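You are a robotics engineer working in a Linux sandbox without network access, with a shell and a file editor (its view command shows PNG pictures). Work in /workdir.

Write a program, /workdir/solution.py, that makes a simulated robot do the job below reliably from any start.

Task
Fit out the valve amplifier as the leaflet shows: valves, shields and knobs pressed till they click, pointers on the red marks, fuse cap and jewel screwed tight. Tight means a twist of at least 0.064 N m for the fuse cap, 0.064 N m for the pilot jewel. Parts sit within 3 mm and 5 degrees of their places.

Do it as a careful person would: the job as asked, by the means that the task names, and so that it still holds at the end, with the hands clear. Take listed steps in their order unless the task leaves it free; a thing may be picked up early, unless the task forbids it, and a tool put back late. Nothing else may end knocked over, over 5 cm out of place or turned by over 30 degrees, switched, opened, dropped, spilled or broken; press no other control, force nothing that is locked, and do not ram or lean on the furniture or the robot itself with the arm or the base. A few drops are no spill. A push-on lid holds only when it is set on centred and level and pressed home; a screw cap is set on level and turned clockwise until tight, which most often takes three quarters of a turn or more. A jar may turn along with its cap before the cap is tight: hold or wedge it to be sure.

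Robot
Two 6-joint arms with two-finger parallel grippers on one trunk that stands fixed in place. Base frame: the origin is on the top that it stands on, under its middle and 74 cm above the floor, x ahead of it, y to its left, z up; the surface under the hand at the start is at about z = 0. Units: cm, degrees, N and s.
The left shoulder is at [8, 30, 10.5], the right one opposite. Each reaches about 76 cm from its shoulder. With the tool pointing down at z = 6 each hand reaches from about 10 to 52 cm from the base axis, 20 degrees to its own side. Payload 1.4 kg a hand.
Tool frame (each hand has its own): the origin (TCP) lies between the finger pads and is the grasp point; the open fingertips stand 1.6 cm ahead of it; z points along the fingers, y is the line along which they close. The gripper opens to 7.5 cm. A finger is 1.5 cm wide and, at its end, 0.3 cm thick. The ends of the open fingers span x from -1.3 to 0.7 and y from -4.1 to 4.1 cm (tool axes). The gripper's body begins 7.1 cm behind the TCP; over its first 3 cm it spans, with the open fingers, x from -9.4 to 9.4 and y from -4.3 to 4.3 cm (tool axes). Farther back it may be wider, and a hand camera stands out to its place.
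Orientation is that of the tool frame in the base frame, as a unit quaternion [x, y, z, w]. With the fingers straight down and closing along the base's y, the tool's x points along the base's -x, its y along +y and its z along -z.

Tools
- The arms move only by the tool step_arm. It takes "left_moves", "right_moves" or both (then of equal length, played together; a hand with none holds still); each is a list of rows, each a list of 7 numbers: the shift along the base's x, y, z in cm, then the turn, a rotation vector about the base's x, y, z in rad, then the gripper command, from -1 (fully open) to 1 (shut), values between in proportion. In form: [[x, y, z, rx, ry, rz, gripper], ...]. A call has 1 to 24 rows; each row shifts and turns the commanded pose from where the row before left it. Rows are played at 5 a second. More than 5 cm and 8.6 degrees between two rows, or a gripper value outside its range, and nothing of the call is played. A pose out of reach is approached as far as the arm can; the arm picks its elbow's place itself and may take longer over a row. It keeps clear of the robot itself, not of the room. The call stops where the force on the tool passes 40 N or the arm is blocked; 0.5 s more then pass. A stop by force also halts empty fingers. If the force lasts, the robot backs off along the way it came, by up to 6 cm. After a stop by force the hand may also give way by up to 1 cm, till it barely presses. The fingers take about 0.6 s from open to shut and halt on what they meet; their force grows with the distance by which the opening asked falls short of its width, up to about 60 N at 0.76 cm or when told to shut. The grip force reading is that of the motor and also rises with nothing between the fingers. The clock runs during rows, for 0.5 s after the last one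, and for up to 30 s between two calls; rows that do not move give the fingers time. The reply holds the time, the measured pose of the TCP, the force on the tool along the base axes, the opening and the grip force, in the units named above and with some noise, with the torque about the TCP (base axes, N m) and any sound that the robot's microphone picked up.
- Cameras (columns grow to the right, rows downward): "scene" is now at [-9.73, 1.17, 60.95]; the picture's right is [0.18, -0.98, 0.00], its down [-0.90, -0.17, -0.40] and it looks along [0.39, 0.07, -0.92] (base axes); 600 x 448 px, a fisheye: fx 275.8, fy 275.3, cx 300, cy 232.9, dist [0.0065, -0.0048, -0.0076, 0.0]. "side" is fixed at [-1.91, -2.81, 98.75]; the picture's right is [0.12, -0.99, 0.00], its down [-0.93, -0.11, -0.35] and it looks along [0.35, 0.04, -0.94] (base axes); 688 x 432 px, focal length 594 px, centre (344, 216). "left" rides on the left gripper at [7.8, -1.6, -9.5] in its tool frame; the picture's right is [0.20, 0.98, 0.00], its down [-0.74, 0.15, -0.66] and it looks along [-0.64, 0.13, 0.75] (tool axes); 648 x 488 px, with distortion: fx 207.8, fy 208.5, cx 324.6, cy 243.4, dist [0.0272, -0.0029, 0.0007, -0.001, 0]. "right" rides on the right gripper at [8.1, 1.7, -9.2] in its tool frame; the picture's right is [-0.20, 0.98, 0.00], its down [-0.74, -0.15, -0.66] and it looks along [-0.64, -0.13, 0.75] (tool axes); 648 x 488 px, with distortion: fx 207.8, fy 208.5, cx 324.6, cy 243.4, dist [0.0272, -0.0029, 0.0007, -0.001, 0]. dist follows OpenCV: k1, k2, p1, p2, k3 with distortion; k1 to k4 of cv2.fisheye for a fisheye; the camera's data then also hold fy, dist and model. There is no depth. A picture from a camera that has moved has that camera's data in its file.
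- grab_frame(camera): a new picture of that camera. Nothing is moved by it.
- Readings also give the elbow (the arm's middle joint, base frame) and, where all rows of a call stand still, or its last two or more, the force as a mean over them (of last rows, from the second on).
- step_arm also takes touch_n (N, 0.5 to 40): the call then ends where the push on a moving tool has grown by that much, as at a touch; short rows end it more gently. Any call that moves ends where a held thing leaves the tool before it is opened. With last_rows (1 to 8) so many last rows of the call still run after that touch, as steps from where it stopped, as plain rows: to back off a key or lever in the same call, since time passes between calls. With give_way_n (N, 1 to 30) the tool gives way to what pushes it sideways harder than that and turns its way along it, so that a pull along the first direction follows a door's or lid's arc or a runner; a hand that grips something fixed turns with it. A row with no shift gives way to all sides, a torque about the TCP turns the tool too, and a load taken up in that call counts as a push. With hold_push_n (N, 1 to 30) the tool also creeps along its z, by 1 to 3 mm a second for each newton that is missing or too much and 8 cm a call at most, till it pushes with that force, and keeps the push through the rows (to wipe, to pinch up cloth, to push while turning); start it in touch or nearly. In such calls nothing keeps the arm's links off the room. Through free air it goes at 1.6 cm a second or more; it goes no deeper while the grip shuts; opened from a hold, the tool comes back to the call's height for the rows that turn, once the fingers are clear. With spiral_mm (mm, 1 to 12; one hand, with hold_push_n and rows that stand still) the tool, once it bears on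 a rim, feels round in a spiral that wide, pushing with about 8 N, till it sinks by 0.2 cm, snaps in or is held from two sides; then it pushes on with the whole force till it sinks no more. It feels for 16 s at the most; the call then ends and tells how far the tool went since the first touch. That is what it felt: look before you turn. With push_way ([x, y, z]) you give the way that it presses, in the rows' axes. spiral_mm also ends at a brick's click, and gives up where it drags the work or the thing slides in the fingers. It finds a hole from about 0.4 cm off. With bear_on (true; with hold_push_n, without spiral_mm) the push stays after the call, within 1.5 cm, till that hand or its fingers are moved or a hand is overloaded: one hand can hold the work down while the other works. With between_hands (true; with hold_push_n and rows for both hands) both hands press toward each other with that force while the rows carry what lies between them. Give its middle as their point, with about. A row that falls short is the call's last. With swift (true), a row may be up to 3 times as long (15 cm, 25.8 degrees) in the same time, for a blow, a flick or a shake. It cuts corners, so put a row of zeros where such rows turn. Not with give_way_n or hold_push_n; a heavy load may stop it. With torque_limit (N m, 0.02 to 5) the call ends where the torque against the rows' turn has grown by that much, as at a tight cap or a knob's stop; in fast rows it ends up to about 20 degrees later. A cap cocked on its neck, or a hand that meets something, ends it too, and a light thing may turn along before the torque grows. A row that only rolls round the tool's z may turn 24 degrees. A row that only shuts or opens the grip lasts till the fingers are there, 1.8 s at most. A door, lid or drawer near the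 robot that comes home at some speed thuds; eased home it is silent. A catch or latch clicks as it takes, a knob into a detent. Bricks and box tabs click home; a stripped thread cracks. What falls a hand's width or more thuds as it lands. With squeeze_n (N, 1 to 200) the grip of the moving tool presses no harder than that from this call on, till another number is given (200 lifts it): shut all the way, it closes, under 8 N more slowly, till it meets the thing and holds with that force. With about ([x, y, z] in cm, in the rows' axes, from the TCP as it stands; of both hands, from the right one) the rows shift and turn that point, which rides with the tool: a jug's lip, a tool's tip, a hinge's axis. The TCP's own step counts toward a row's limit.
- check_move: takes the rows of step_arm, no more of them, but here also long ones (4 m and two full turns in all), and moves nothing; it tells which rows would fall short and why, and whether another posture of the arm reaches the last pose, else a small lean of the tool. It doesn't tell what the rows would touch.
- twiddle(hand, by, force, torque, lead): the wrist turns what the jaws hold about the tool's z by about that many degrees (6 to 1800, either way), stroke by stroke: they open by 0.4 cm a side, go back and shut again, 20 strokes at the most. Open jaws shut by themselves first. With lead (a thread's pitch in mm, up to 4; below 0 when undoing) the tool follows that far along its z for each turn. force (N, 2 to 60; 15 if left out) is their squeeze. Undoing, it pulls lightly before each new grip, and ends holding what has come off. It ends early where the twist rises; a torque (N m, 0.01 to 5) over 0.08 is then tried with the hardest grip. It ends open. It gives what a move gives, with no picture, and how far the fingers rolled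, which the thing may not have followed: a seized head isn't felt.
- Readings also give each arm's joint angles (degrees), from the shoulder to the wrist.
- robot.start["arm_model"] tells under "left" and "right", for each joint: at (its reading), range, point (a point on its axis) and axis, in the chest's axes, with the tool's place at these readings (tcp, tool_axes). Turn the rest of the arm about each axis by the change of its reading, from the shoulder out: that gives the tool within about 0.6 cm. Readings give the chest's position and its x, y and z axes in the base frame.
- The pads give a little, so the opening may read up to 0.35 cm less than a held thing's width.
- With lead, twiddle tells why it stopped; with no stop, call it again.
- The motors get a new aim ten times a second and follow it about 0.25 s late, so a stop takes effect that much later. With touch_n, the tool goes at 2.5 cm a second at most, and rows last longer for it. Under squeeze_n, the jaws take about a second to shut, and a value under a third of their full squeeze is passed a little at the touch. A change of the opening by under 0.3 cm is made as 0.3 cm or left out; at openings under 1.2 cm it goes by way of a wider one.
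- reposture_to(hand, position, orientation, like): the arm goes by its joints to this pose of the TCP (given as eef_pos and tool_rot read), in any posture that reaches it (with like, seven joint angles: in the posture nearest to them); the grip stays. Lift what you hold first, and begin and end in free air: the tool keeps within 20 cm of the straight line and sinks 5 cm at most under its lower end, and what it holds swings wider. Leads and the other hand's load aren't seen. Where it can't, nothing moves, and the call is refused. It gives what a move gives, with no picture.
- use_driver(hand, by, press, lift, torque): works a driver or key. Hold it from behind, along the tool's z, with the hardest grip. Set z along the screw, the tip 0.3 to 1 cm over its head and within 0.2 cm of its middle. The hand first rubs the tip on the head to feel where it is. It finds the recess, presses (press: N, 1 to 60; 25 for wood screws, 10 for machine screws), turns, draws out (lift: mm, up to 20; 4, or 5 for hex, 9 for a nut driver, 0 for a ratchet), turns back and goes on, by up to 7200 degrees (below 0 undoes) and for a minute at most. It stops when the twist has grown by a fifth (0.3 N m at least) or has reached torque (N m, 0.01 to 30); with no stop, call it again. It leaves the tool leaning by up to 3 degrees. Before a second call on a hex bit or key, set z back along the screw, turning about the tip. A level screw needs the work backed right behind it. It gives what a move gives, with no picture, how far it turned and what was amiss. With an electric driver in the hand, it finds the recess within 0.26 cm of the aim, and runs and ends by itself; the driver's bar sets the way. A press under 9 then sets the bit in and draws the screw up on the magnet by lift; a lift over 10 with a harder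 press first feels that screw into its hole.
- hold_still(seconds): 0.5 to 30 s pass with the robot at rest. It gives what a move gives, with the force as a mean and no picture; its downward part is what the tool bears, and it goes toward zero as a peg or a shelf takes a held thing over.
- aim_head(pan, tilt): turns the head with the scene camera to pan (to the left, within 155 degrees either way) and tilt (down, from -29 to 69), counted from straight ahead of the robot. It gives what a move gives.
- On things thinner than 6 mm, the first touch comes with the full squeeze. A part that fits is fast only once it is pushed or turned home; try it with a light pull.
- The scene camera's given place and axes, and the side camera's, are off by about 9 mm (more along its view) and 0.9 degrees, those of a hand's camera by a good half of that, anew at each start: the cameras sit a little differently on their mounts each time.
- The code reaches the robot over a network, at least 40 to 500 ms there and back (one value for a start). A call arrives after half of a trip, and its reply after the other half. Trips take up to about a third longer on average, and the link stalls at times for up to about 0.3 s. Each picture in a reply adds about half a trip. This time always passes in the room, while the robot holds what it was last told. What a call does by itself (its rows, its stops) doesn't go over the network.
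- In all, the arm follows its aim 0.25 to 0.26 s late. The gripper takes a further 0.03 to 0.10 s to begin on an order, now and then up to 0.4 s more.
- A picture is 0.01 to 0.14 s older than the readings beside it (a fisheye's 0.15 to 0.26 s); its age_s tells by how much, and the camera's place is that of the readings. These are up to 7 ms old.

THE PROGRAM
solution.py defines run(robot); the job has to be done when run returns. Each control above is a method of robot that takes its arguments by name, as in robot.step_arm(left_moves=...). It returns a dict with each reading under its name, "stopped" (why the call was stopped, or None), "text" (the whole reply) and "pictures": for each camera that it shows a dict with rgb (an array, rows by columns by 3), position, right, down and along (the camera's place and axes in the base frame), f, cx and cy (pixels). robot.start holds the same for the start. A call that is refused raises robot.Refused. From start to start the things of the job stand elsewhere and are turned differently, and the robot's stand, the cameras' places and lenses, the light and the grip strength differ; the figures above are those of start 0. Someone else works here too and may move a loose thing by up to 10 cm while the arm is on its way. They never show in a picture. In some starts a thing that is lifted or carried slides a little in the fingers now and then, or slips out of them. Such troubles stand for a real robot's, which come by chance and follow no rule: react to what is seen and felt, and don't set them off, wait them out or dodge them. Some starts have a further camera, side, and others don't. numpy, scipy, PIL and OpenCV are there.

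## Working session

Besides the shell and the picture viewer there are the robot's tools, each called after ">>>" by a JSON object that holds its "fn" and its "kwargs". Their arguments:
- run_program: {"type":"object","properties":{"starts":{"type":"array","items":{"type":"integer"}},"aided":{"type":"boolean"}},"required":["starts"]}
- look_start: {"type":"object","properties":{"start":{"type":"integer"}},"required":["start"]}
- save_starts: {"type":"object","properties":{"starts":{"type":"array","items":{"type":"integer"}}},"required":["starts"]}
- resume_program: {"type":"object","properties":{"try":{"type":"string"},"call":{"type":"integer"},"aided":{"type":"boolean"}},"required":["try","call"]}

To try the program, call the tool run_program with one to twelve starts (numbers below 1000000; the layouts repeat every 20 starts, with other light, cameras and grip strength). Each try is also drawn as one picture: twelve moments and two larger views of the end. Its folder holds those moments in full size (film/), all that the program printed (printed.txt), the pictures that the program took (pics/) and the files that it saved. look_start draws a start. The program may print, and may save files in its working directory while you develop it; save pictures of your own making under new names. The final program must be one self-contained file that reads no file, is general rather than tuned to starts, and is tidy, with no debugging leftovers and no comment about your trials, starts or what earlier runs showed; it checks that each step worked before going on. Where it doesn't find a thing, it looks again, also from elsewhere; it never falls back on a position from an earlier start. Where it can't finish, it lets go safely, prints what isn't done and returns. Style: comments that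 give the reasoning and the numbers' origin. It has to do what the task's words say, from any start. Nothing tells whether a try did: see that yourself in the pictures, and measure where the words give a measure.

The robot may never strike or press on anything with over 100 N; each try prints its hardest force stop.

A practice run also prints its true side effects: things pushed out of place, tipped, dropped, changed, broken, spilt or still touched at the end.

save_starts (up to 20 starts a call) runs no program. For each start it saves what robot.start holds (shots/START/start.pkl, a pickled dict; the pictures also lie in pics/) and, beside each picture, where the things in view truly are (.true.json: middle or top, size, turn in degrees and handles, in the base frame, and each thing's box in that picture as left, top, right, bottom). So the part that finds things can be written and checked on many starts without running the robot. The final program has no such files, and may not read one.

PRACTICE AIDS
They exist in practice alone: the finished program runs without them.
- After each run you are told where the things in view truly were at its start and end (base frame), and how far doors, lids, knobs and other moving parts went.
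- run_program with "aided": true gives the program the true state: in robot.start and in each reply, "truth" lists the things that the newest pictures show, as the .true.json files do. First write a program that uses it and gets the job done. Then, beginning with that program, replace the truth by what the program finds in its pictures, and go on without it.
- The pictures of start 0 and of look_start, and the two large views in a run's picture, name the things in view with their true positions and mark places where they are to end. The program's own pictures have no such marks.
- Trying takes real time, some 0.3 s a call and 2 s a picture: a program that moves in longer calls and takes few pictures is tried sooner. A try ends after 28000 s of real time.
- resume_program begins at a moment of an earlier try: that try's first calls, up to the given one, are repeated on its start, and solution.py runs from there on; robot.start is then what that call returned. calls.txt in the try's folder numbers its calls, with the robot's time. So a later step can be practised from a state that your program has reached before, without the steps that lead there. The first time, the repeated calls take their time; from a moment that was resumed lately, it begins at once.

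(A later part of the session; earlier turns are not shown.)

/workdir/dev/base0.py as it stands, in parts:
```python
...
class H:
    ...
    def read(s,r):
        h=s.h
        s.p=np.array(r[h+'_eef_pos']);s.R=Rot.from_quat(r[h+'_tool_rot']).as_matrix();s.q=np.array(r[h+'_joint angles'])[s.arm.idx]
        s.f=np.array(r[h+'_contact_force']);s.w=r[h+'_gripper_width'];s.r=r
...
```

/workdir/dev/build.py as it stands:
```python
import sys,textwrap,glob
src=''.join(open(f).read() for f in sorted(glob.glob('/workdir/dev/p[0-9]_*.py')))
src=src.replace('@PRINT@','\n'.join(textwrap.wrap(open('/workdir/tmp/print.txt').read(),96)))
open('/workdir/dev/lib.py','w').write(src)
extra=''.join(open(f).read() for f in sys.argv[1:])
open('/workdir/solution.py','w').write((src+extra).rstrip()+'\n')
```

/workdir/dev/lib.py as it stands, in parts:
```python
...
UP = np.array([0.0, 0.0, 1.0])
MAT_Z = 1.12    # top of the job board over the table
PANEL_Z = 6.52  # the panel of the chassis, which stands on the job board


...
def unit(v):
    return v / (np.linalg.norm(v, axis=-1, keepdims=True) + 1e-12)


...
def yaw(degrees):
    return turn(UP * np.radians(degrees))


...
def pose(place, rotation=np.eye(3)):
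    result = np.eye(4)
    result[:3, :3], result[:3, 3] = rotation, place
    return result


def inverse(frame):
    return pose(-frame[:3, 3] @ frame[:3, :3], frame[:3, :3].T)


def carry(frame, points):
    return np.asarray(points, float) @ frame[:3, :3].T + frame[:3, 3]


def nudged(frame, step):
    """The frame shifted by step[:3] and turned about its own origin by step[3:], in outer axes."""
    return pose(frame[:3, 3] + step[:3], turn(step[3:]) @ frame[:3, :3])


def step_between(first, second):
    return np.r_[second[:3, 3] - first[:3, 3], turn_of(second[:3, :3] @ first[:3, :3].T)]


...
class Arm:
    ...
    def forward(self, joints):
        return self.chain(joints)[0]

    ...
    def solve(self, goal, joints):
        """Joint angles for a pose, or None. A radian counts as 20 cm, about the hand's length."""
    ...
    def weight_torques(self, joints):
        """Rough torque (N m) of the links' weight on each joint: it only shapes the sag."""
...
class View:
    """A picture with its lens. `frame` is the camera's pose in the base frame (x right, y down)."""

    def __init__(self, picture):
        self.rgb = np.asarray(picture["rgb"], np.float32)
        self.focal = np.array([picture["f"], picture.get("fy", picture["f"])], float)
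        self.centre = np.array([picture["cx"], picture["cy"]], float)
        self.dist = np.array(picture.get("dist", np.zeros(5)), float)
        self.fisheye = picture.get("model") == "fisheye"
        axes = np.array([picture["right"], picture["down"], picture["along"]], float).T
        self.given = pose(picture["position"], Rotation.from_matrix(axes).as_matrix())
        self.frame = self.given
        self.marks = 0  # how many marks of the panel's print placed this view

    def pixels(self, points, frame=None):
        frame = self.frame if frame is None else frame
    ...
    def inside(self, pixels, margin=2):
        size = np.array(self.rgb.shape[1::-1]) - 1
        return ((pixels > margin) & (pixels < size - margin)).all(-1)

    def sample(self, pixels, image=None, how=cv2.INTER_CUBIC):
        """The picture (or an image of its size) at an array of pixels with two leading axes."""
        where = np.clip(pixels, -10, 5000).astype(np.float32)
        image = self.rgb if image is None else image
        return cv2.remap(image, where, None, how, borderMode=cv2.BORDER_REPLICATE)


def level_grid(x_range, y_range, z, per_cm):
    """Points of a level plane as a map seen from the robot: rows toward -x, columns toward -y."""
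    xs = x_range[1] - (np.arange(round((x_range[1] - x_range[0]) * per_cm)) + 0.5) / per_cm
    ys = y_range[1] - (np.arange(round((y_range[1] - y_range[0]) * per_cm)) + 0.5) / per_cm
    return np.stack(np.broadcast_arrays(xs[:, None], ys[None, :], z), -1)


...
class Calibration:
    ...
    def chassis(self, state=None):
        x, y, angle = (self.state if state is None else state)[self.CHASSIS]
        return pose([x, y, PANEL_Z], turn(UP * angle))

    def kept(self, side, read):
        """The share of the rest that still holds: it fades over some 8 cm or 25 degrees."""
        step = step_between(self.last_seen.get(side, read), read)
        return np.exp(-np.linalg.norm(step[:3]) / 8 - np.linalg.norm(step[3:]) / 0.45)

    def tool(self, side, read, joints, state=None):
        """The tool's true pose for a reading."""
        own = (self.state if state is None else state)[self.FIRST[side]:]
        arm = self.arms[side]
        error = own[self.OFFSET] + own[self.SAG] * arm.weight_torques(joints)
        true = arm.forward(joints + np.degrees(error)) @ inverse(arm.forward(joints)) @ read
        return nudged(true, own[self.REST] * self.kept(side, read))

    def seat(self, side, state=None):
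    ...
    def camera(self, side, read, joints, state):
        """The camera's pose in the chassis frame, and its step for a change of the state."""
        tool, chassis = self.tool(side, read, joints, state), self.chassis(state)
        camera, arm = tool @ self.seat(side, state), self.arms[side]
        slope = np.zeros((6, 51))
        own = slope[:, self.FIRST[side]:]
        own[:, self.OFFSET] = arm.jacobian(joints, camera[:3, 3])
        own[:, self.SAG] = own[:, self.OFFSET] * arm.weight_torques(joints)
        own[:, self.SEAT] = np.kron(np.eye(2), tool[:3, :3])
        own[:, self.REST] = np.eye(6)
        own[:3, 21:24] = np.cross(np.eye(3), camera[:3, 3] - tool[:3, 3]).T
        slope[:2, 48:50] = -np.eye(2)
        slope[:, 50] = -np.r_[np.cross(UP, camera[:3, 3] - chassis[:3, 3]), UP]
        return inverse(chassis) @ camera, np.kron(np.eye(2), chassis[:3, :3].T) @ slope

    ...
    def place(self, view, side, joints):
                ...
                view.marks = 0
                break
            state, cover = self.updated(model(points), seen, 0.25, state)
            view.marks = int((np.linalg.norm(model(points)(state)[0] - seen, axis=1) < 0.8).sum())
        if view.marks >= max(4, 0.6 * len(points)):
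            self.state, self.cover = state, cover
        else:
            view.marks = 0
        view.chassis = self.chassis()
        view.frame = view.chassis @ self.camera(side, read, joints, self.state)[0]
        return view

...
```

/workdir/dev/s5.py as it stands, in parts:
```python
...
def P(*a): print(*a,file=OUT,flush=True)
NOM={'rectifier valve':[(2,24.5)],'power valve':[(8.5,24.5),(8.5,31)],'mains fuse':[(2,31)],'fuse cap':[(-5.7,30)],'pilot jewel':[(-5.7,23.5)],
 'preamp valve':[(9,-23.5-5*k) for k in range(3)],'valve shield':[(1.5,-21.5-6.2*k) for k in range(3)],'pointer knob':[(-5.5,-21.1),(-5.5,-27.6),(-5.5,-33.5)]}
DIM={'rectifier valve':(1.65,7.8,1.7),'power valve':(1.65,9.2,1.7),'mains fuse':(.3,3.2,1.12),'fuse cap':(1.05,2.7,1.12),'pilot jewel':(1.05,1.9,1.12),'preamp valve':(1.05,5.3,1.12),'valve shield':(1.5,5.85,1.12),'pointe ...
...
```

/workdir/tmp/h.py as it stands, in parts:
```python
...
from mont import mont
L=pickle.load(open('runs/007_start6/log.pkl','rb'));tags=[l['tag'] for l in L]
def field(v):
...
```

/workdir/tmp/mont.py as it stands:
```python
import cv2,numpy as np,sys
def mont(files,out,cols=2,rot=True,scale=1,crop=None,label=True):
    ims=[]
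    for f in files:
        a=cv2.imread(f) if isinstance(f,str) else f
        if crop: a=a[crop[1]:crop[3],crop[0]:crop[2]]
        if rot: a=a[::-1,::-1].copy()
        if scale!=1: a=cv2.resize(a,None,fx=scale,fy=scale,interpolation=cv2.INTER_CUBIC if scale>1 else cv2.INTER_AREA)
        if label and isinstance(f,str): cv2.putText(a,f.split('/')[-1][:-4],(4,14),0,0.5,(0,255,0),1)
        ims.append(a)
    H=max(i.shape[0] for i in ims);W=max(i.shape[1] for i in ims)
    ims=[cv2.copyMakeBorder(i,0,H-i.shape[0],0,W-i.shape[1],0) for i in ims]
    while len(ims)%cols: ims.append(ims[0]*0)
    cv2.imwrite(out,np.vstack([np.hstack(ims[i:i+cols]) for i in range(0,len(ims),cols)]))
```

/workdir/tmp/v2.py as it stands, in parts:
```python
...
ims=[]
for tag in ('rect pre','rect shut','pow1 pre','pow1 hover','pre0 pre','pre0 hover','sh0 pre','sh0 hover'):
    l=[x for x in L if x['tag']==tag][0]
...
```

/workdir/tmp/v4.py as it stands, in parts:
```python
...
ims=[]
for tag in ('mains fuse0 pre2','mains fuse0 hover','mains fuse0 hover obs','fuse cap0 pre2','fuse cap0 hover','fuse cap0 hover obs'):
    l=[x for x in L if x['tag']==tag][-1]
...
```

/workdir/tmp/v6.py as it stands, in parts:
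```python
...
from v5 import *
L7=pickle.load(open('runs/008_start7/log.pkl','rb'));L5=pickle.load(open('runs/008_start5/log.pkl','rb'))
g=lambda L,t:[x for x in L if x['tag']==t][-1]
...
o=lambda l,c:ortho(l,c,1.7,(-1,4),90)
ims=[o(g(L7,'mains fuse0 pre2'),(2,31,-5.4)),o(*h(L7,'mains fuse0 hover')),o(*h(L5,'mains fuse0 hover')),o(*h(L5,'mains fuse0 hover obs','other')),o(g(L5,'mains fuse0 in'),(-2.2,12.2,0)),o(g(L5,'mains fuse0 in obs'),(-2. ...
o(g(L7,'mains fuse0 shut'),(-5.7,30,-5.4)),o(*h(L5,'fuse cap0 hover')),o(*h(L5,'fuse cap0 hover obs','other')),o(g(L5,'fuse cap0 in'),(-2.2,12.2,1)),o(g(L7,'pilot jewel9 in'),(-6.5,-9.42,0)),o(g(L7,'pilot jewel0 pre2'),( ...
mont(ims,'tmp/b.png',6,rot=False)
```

View /workdir/tmp/b.png

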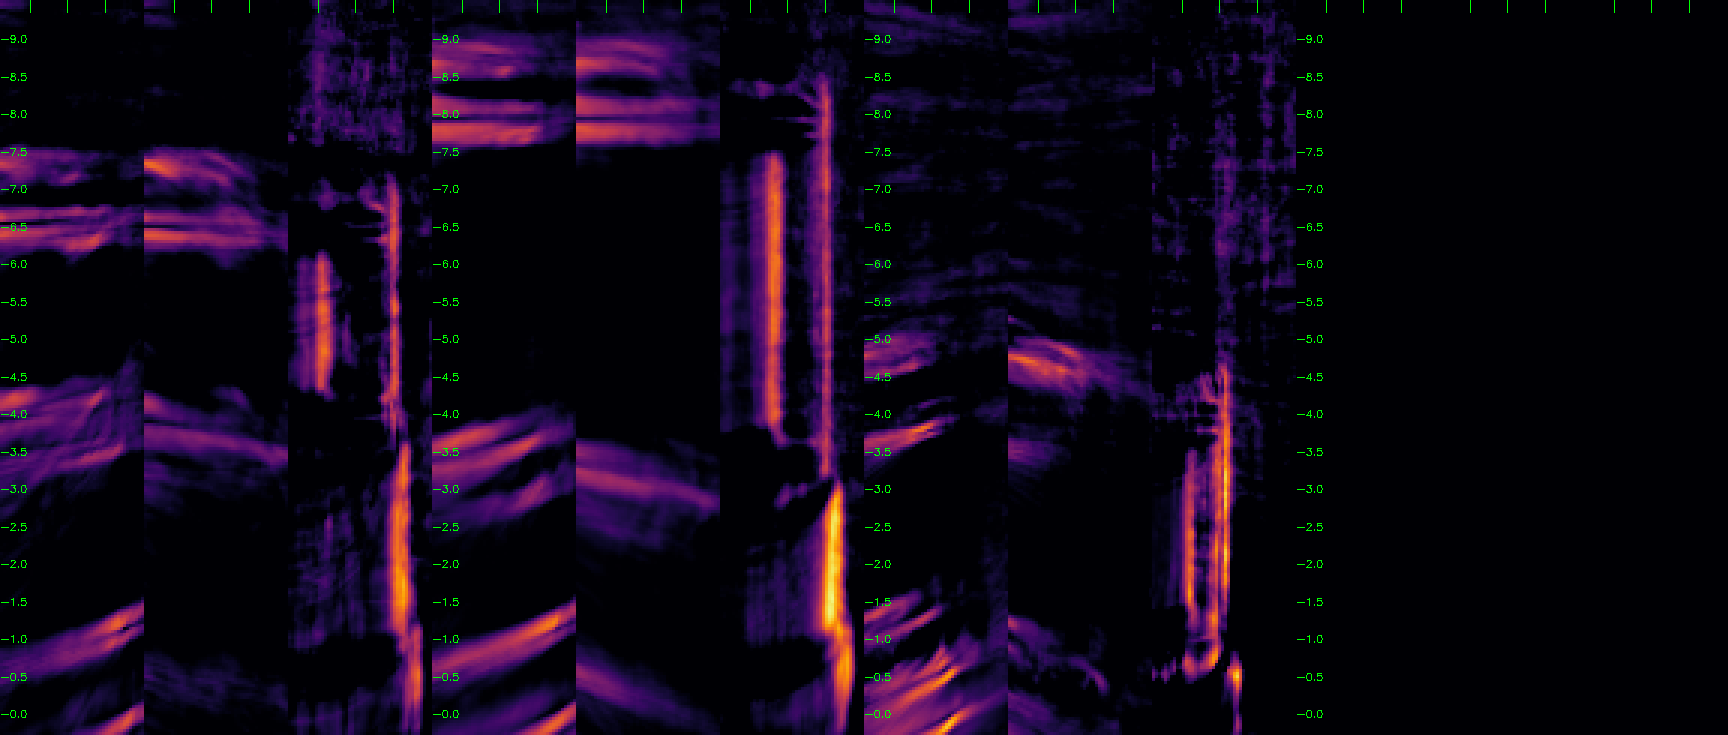

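```bash
cd /workdir && cp dev/lib.py tmp/lib_old.py && python3 - <<'E'
s=open('dev/p2_panel.py').read()
s=s.replace('''    def tool(self, side, read, joints, state=None):
        """The tool's true pose for a reading."""
        own = (self.state if state is None else state)[self.FIRST[side]:]
        arm = self.arms[side]
        error = own[self.OFFSET] + own[self.SAG] * arm.weight_torques(joints)
        true = arm.forward(joints + np.degrees(error)) @ inverse(arm.forward(joints)) @ read
        return nudged(true, own[self.REST] * self.kept(side, read))
''','''    def tool(self, side, read, joints, state=None):
        """The tool's true pose in the chassis frame for a reading."""
        own = (self.state if state is None else state)[self.FIRST[side]:]
        arm = self.arms[side]
        error = own[self.OFFSET] + own[self.SAG] * arm.weight_torques(joints)
        true = arm.forward(joints + np.degrees(error)) @ inverse(arm.forward(joints)) @ read
        return inverse(self.chassis(state)) @ nudged(true, own[self.REST] * self.kept(side, read))
''')
s=s.replace('''        tool, chassis = self.tool(side, read, joints, state), self.chassis(state)
''','''        chassis = self.chassis(state)
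        tool = chassis @ self.tool(side, read, joints, state)
''')
s=s.replace('''        view.chassis = self.chassis()
        view.frame = view.chassis @ self.camera(side, read, joints, self.state)[0]
''','''        view.frame = self.camera(side, read, joints, self.state)[0]
''')
open('dev/p2_panel.py','w').write(s)
s=open('dev/p1_core.py').read()
s=s.replace('''MAT_Z = 1.12    # top of the job board over the table
PANEL_Z = 6.52  # the panel of the chassis, which stands on the job board
''','''PANEL_HEIGHT = 6.52                  # over the table; the chassis stands on the job board
TABLE_Z, MAT_Z = -PANEL_HEIGHT, -5.4  # the table and the job board's mat in the chassis frame
''')
s=s.replace('''"""A picture with its lens. `frame` is the camera's pose in the base frame (x right, y down)."""''','''"""A picture with its lens. The camera (x right, y down) is said to be at `given` in the base
    frame; `frame` is where it truly is in the chassis frame, once that is known."""''')
s=s.replace('''        self.marks = 0  # how many marks of the panel's print placed this view
''','''        self.marks = 0  # how many marks of the panel's print placed this view
        self.fields = {}
''')
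s=s.replace('''

def level_grid(''','''
    def edge_field(self, blur):
        """Toward the brighter side at each pixel, in the colour that changes most there.

        The length is near 1 on a clear edge and near 0 where only grain (about 3 grey levels)
        changes the picture, so that a glare counts no more than any other edge.
        """
        if blur not in self.fields:
            smooth = cv2.GaussianBlur(self.rgb, (0, 0), blur)
            slopes = np.stack(np.gradient(smooth, axis=(1, 0)), -1)
            strongest = (slopes ** 2).sum(-1).argmax(-1)
            slope = np.take_along_axis(slopes, strongest[..., None, None], 2)[:, :, 0]
            floor = (1.6 + 0.018 * smooth.mean(-1, keepdims=True)) / (blur + 0.3)
            self.fields[blur] = slope / np.sqrt((slope ** 2).sum(-1, keepdims=True) + floor ** 2)
        return self.fields[blur]


def level_grid(''')
open('dev/p1_core.py','w').write(s)
s=open('dev/p2_panel.py').read().replace('PANEL_Z','PANEL_HEIGHT');open('dev/p2_panel.py','w').write(s)
E
cat > dev/p3_parts.py <<'E'
# ---------------------------------------------------------------------------------------------
# The parts, and finding them by their edges
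# ---------------------------------------------------------------------------------------------

DARK, ANY, LIGHT = 1, 0, -1  # the shade inside an edge, which runs anticlockwise round that inside


def sides(shade, low, high):
    """Both outlines of a round piece from (radius, z) to (radius, z), as rows of an edge table.

    A row holds a point, the edge's direction there and its shade; x is toward the camera. From
    about eight radii away the outline lies 83 degrees round from the front.
    """
    low, high = np.array(low), np.array(high)
    count = max(3, round(np.linalg.norm(high - low) / 0.4))
    rows = []
    for share in (np.arange(count) + 0.5) / count:
        (radius, z), (outward, upward) = low + share * (high - low), unit(high - low)
        for way in (1, -1):
            out = yaw(83 * way)[:, 0]
            rows.append([*(radius * out + z * UP), *(way * (outward * out + upward * UP)), shade])
    return rows


def arc(shade, radius, z, first=-70, last=70):
    """A piece of a ring, in degrees from the front."""
    count = max(6, round(np.radians(last - first) * radius / 0.3))
    turns = [yaw(angle) for angle in np.linspace(first, last, count)]
    return [[*(radius * axes[:, 0] + z * UP), *axes[:, 1], shade] for axes in turns]


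def strip(shade, z, *corners):
    """Straight level edges from corner to corner; these turn with the part, not with the camera."""
    rows = []
    for first, second in itertools.pairwise(np.array(corners, float)):
        count = max(2, round(np.linalg.norm(second - first) / 0.22))
        rows += [[*(first + (k + 0.5) / count * (second - first)), z, *unit(second - first), 0, shade]
                 for k in range(count)]
    return rows


class Shape:
    """The edges that a part shows, in its own frame: z up its axis from its lowest point."""

    def __init__(self, rings, dome=None, strips=()):
        self.rings, self.strips = np.array(rings), np.array(strips).reshape(-1, 7)
        self.dome = dome  # (shade, radius, height, z of its widest ring)

    def edges(self, eyes):
        """Points, directions and shades as seen from each of the eyes (in the part's frame)."""
        table = np.repeat(self.rings[None], len(eyes), 0)
        distance = np.hypot(eyes[:, :1], eyes[:, 1:2])
        if self.dome:
            shade, radius, height, z = self.dome
            rise = np.arctan2((eyes[:, 2:] - z) / height, distance / radius)
            back, up, angle = -radius * np.sin(rise), height * np.cos(rise), np.linspace(0.15, 2.99, 12)
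            sin, cos = np.sin(angle), np.cos(angle)
            rows = np.broadcast_arrays(back * sin, radius * cos, z + up * sin,
                                       back * cos, -radius * sin, up * cos, shade)
            table = np.concatenate([table, np.stack(rows, -1)], 1)
        cos, sin = eyes[:, :1] / distance, eyes[:, 1:2] / distance
        for x, y in ((0, 1), (3, 4)):
            table[..., x], table[..., y] = (cos * table[..., x] - sin * table[..., y],
                                            sin * table[..., x] + cos * table[..., y])
        table = np.concatenate([table, np.repeat(self.strips[None], len(eyes), 0)], 1)
        return table[..., :3], table[..., 3:6], table[0, :, 6]

    def outline(self, view, frames, floor=-np.inf, fingers=None):
        """The edges of the part at several poses: points, pixels, outward normals, shades, and
        whether each is in sight, that is above the floor and not behind the fingers."""
        back = frames[:, :3, :3].transpose(0, 2, 1)
        eye = view.frame[:3, 3]
        points, ways, shades = self.edges(((eye - frames[:, None, :3, 3]) @ frames[:, :3, :3])[:, 0])
        points = points @ back + frames[:, None, :3, 3]
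        pixels = view.pixels(points)
        along = unit(view.pixels(points + 0.01 * ways @ back) - pixels)
        shown = points[..., 2] > floor
        if fingers:
            shown &= ~behind_fingers(points, eye, *fingers)
        return points, pixels, along[..., ::-1] * [-1, 1], shades, shown

    def score(self, view, frames, blur=0.7, **hidden):
        """How well the picture's edges agree with each pose: 0 by chance, near 1 at best."""
        scores = []
        for first in range(0, len(frames), 2000):
            _, pixels, normals, shades, shown = self.outline(view, frames[first:first + 2000], **hidden)
            field = view.sample(pixels, view.edge_field(blur), cv2.INTER_LINEAR)
            agreement = edge_agreement(field, normals, shades) * shown * view.inside(pixels)
            scores.append(agreement.sum(1) / np.maximum(shown.sum(1), 12))
        return np.concatenate(scores)

    def fit(self, views, frame, expected, cover, **hidden):
        """The pose near `frame` that puts the edges on the pictures' edges.

        `cover` is the covariance of the step (see nudged) from the `expected` pose.
        """
        offsets = np.arange(-12, 13) / 4
        for width in (1.6, 1.2, 0.9, 0.7, 0.7):
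            normal = np.linalg.inv(cover)
            pull = normal @ step_between(frame, expected)
            for view in views:
                points, pixels, normals, shades, shown = self.outline(view, frame[None], **hidden)
                points, pixels, normals = points[0], pixels[0], normals[0]
                across = pixels[:, None] + offsets[:, None] * normals[:, None]
                profile = np.mean([view.sample(across + aside * normals[:, None, ::-1] * [-1, 1])
                                   for aside in (-1, 0, 1)], 0)
                rise = profile[:, 4:] - profile[:, :-4]
                rise = np.where(shades[:, None, None], np.maximum(rise * shades[:, None, None], 0), rise)
                strength = np.linalg.norm(rise, axis=-1)
                peaks = (strength[:, 1:-1] >= strength[:, :-2]) & (strength[:, 1:-1] > strength[:, 2:])
                appeal = peaks * np.sqrt(strength[:, 1:-1]) * np.exp(-0.5 * (offsets[3:-3] / width) ** 2)
                miss = offsets[3:-3][appeal.argmax(1)]
                field = view.sample((pixels + miss[:, None] * normals)[None], view.edge_field(0.7))[0]
                weight = np.clip(edge_agreement(field, normals, shades), 0, 1) * peaks.any(1)
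                # Neighbours share their errors, so a point counts as good to 0.7 pixels only.
                weight *= shown[0] * view.inside(pixels, 4) / (1 + (miss / width) ** 2) ** 2 / 0.7 ** 2
                moved = [carry(nudged(frame, step) @ inverse(frame), points) for step in 1e-4 * np.eye(6)]
                slope = ((view.pixels(moved) - pixels) * normals).sum(-1).T / 1e-4
                normal = normal + slope.T @ (weight[:, None] * slope)
                pull = pull + slope.T @ (weight * miss)
            frame = nudged(frame, np.linalg.solve(normal, pull))
        return frame


def edge_agreement(field, normals, shades):
    across = (field * normals).sum(-1)
    fitting = np.where(across * shades >= 0, across ** 2, 0)
    return fitting - ((field ** 2).sum(-1) - across ** 2)


def finger_flare(z):
    """The x of a finger's edge away from the camera; the other edge is straight, at x = 0.75."""
    return np.interp(-z, [-1.6, 0, 2, 5.3], [-0.6, -2.1, -4.2, -9.4])


def behind_fingers(points, eye, tool, width):
    """Which points a finger hides from the eye, with 1.5 mm to spare."""
    points, eye = carry(inverse(tool), points), carry(inverse(tool), eye)
    hidden = np.zeros(points.shape[:-1], bool)
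    for y in (width / 2 + np.array([0.15, 0.5])) * [[1], [-1]]:
        for face in y:
            share = (face - points[..., 1]) / (eye[1] - points[..., 1] + 1e-9)
            x, _, z = np.moveaxis(points + share[..., None] * (eye - points), -1, 0)
            hidden |= (share > 0) & (share < 1) & (z < 1.75) & (x < 0.9) & (x > finger_flare(z) - 0.15)
    return hidden


def octal_shape(base, length):
    """A big valve: dark base, light mica disc, glass, and the dark mirror under its top."""
    return Shape(sides(DARK, (1.57, 1.2), (1.64, base)) + arc(DARK, 1.55, 1.12) + arc(ANY, 1.34, base + 0.62)
                 + sides(ANY, (1.5, base + 0.5), (1.5, length - 1.3)) + arc(ANY, 1.32, length - 1.46),
                 dome=(ANY, 1.38, 0.8, length - 1.15))


SHAPES = {
    "rectifier": octal_shape(3.5, 7.8),
    "power valve": octal_shape(3.0, 9.2),
    "preamp valve": Shape(sides(ANY, (1.04, 1.0), (1.04, 4.2)) + sides(DARK, (0.6, 1.5), (0.6, 3.3))
                          + arc(ANY, 0.85, 3.82) + arc(ANY, 0.86, 1.26), dome=(ANY, 0.9, 0.7, 4.15)),
    "shield": Shape(sides(ANY, (1.5, 0.1), (1.5, 5.6)) + arc(ANY, 1.5, 0) + arc(ANY, 1.4, 5.8, 105, 255)
                    + arc(ANY, 1.42, 5.78) + arc(DARK, 0.45, 5.85, 0, 320)),
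    "fuse": Shape(sides(ANY, (0.3, 0.1), (0.3, 1.7)) + sides(ANY, (0.3, 1.8), (0.3, 2.5)) + sides(ANY, (0.3, 2.5), (0.3, 3.1))
                  + arc(ANY, 0.28, 0) + arc(ANY, 0.28, 3.2, 105, 255) + arc(ANY, 0.28, 3.2)),
    "fuse cap": Shape(sides(DARK, (1.03, 0.05), (1.03, 2.5)) + arc(DARK, 1.03, 0)
                      + arc(ANY, 0.95, 2.68, 105, 255) + arc(ANY, 0.9, 2.7)),
    "jewel": Shape(arc(ANY, 0.86, 1.12, -85, 85) + arc(ANY, 1.0, 0) + sides(ANY, (1.0, 0.1), (1.0, 1.0)),
                   dome=(ANY, 0.86, 0.72, 1.12)),
    "knob": Shape(sides(DARK, (1.14, 0.05), (1.12, 1.0)) + arc(DARK, 1.14, 0),
                  strips=strip(LIGHT, 2.2, (0.3, -0.11), (1.85, -0.11)) + strip(LIGHT, 2.2, (1.85, 0.11), (0.3, 0.11))
                  + strip(ANY, 2.17, (1.8, 0.15), (0.6, 0.46), (-0.95, 0.46), (-0.95, -0.46), (0.6, -0.46), (1.8, -0.15))),
}


E
cat > tmp/vis.py <<'E'
import sys,pickle;sys.path.insert(0,'dev');sys.path.insert(0,'tmp')
from lib import *
from mont import mont
np.set_printoptions(precision=2,suppress=True,linewidth=200)
def draw(v,S,T,size=300,text='',**hid):
    p,u,n,sh,shown=S.outline(v,T[None],**hid);u=u[0];c=(u.min(0)+u.max(0))/2;half=max((u.max(0)-u.min(0)).max()*.65,18);k=size/(2*half)
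    M=np.array([[-k,0,size/2+k*c[0]],[0,-k,size/2+k*c[1]]]);a=cv2.warpAffine(v.rgb,M,(size,size),flags=cv2.INTER_CUBIC)
    a=(255*(np.clip(a,0,255)/255)**.65).astype(np.uint8)[...,::-1].copy()
    for q,s in zip(u@M[:,:2].T+M[:,2],shown[0]): cv2.circle(a,(int(q[0]*16),int(q[1]*16)),20,(0,255,0) if s else (0,0,255),-1,cv2.LINE_AA,4)
    cv2.putText(a,text,(2,12),0,.42,(0,255,255),1);return a
def oldview(l):
    v=View(l['pic']);v.frame=inverse(l['chassis'])@l['frame'];v.marks=l['marks'];return v
E
cat > tmp/f1.py <<'E'
from vis import *
L6=pickle.load(open('runs/007_start6/log.pkl','rb'));L7=pickle.load(open('runs/008_start7/log.pkl','rb'));L5=pickle.load(open('runs/008_start5/log.pkl','rb'))
g=lambda L,t:[x for x in L if x['tag']==t][-1]
cases=[(L6,'rect pre','rectifier',(2,24.5,-4.82),-3.7),(L6,'pow1 pre','power valve',(8.5,24.5,-4.82),-3.7),(L6,'pow2 pre','power valve',(8.5,31,-4.82),-3.7),(L6,'pre0 pre','preamp valve',(9,-23.5,-5.4),-3),(L6,'pre2 pre','preamp valve',(9,-33.5,-5.4),-3),(L6,'sh0 pre','shield',(1.5,-21.5,-5.4),-9),
(L7,'mains fuse0 pre','fuse',(2,31,-5.4),-3.7),(L5,'mains fuse0 pre','fuse',(2,31,-5.4),-3.7),(L7,'fuse cap0 pre','fuse cap',(-5.7,30,-5.4),-9),(L5,'fuse cap0 pre','fuse cap',(-5.7,30,-5.4),-9),(L7,'pilot jewel9 in','jewel',(-6.5,-9.4,0),-9),(L5,'pilot jewel0 pre','jewel',(-5.7,23.5,-5.4),-9),
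(L7,'fuse cap0 pre','jewel',(-5.7,23.5,-5.4),-9),(L7,'mains fuse0 pre','rectifier',(2,24.5,-4.82),-3.7),(L6,'pre0 pre','shield',(1.5,-21.5,-5.4),-9),(L6,'rect pre','fuse',(2,31,-5.4),-3.7),(L6,'rect pre','fuse cap',(-5.7,30,-5.4),-9),(L6,'sh1 pre','shield',(1.5,-27.7,-5.4),-9)]
ims=[]
import time
for L,t,k,p,fl in cases:
    v=oldview(g(L,t));S=SHAPES[k];G=level_grid((p[0]-10,p[0]+10),(p[1]-10,p[1]+10),p[2],6).reshape(-1,3)
    F=np.repeat(np.eye(4)[None],len(G),0);F[:,:3,3]=G;t0=time.time();s=S.score(v,F,1.2,floor=fl);dt=time.time()-t0
    near=np.linalg.norm(G-p,axis=1)<1.2;i=np.where(near,s,-1).argmax();j=np.where(np.linalg.norm(G-G[i],axis=1)>1.5,s,-1).argmax()
    T=S.fit([v],F[i],F[i],np.diag([1,1,.25,.01,.01,.01])**2,floor=fl)
    print(t,k,'coarse %.2f other %.2f'%(s[i],s[j]),G[j][:2]-p[:2],'fit',T[:3,3]-p,'%.2f'%S.score(v,T[None],floor=fl)[0],'%.2fs'%dt)
    ims.append(draw(v,S,T,text=t,floor=fl))
mont(ims,'tmp/b.png',6,rot=False)
E
sed -i 's/PANEL_Z/PANEL_HEIGHT/' dev/p4_motion.py; python3 dev/build.py && python3 tmp/f1.py
```

```text
rect pre rectifier coarse 0.59 other 0.38 [7.75 0.25] fit [ 0.03  0.03 -0.17] 0.58 0.26s
pow1 pre power valve coarse 0.69 other 0.58 [-0.08  6.42] fit [ 0.04  0.07 -0.15] 0.77 0.24s
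pow2 pre power valve coarse 0.76 other 0.32 [1.75 0.58] fit [ 0.01  0.04 -0.16] 0.73 0.23s
pre0 pre preamp valve coarse 0.61 other 0.69 [ 0.25 -5.25] fit [ 0.04 -0.11  0.07] 0.59 0.15s
pre2 pre preamp valve coarse 0.60 other 0.43 [9.58 9.75] fit [ 0.05 -0.19  0.01] 0.49 0.15s
sh0 pre shield coarse 0.73 other 0.61 [-0.42 -6.08] fit [-0.09 -0.13 -0.08] 0.78 0.20s
mains fuse0 pre fuse coarse 0.67 other 0.54 [ 6.08 -1.58] fit [-0.28  0.48  0.03] 0.79 0.12s
mains fuse0 pre fuse coarse 0.65 other 0.57 [-1.42 -5.25] fit [-0.42 -0.49 -0.1 ] 0.72 0.12s
fuse cap0 pre fuse cap coarse 0.86 other 0.41 [-1.08 -5.42] fit [-0.32  0.46  0.1 ] 0.82 0.11s
fuse cap0 pre fuse cap coarse 0.87 other 0.45 [-1.08 -6.08] fit [-0.33 -0.12  0.04] 0.86 0.11s
pilot jewel9 in jewel coarse 0.68 other 0.70 [5.75 3.58] fit [0.   0.15 0.2 ] 0.69 0.11s
pilot jewel0 pre jewel coarse 0.77 other 0.36 [5.75 0.92] fit [-0.31  0.09  0.06] 0.73 0.11s
fuse cap0 pre jewel coarse 0.68 other 0.63 [-0.92  6.75] fit [-0.08  0.42 -0.13] 0.58 0.12s
mains fuse0 pre rectifier coarse 0.59 other 0.34 [3.58 5.92] fit [-0.26  0.57  0.07] 0.58 0.20s
pre0 pre shield coarse 0.43 other 0.36 [-0.25 -5.92] fit [-0.17 -0.08  0.02] 0.44 0.20s
rect pre fuse coarse 0.68 other 0.63 [ 2.92 -7.42] fit [-0.06 -0.1   0.  ] 0.66 0.11s
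rect pre fuse cap coarse 0.95 other 0.61 [-0.25 -6.58] fit [ 0.09 -0.07  0.04] 0.89 0.12s
sh1 pre shield coarse 0.68 other 0.71 [-0.42 -6.08] fit [-0.3  -0.1  -0.02] 0.70 0.19s
```

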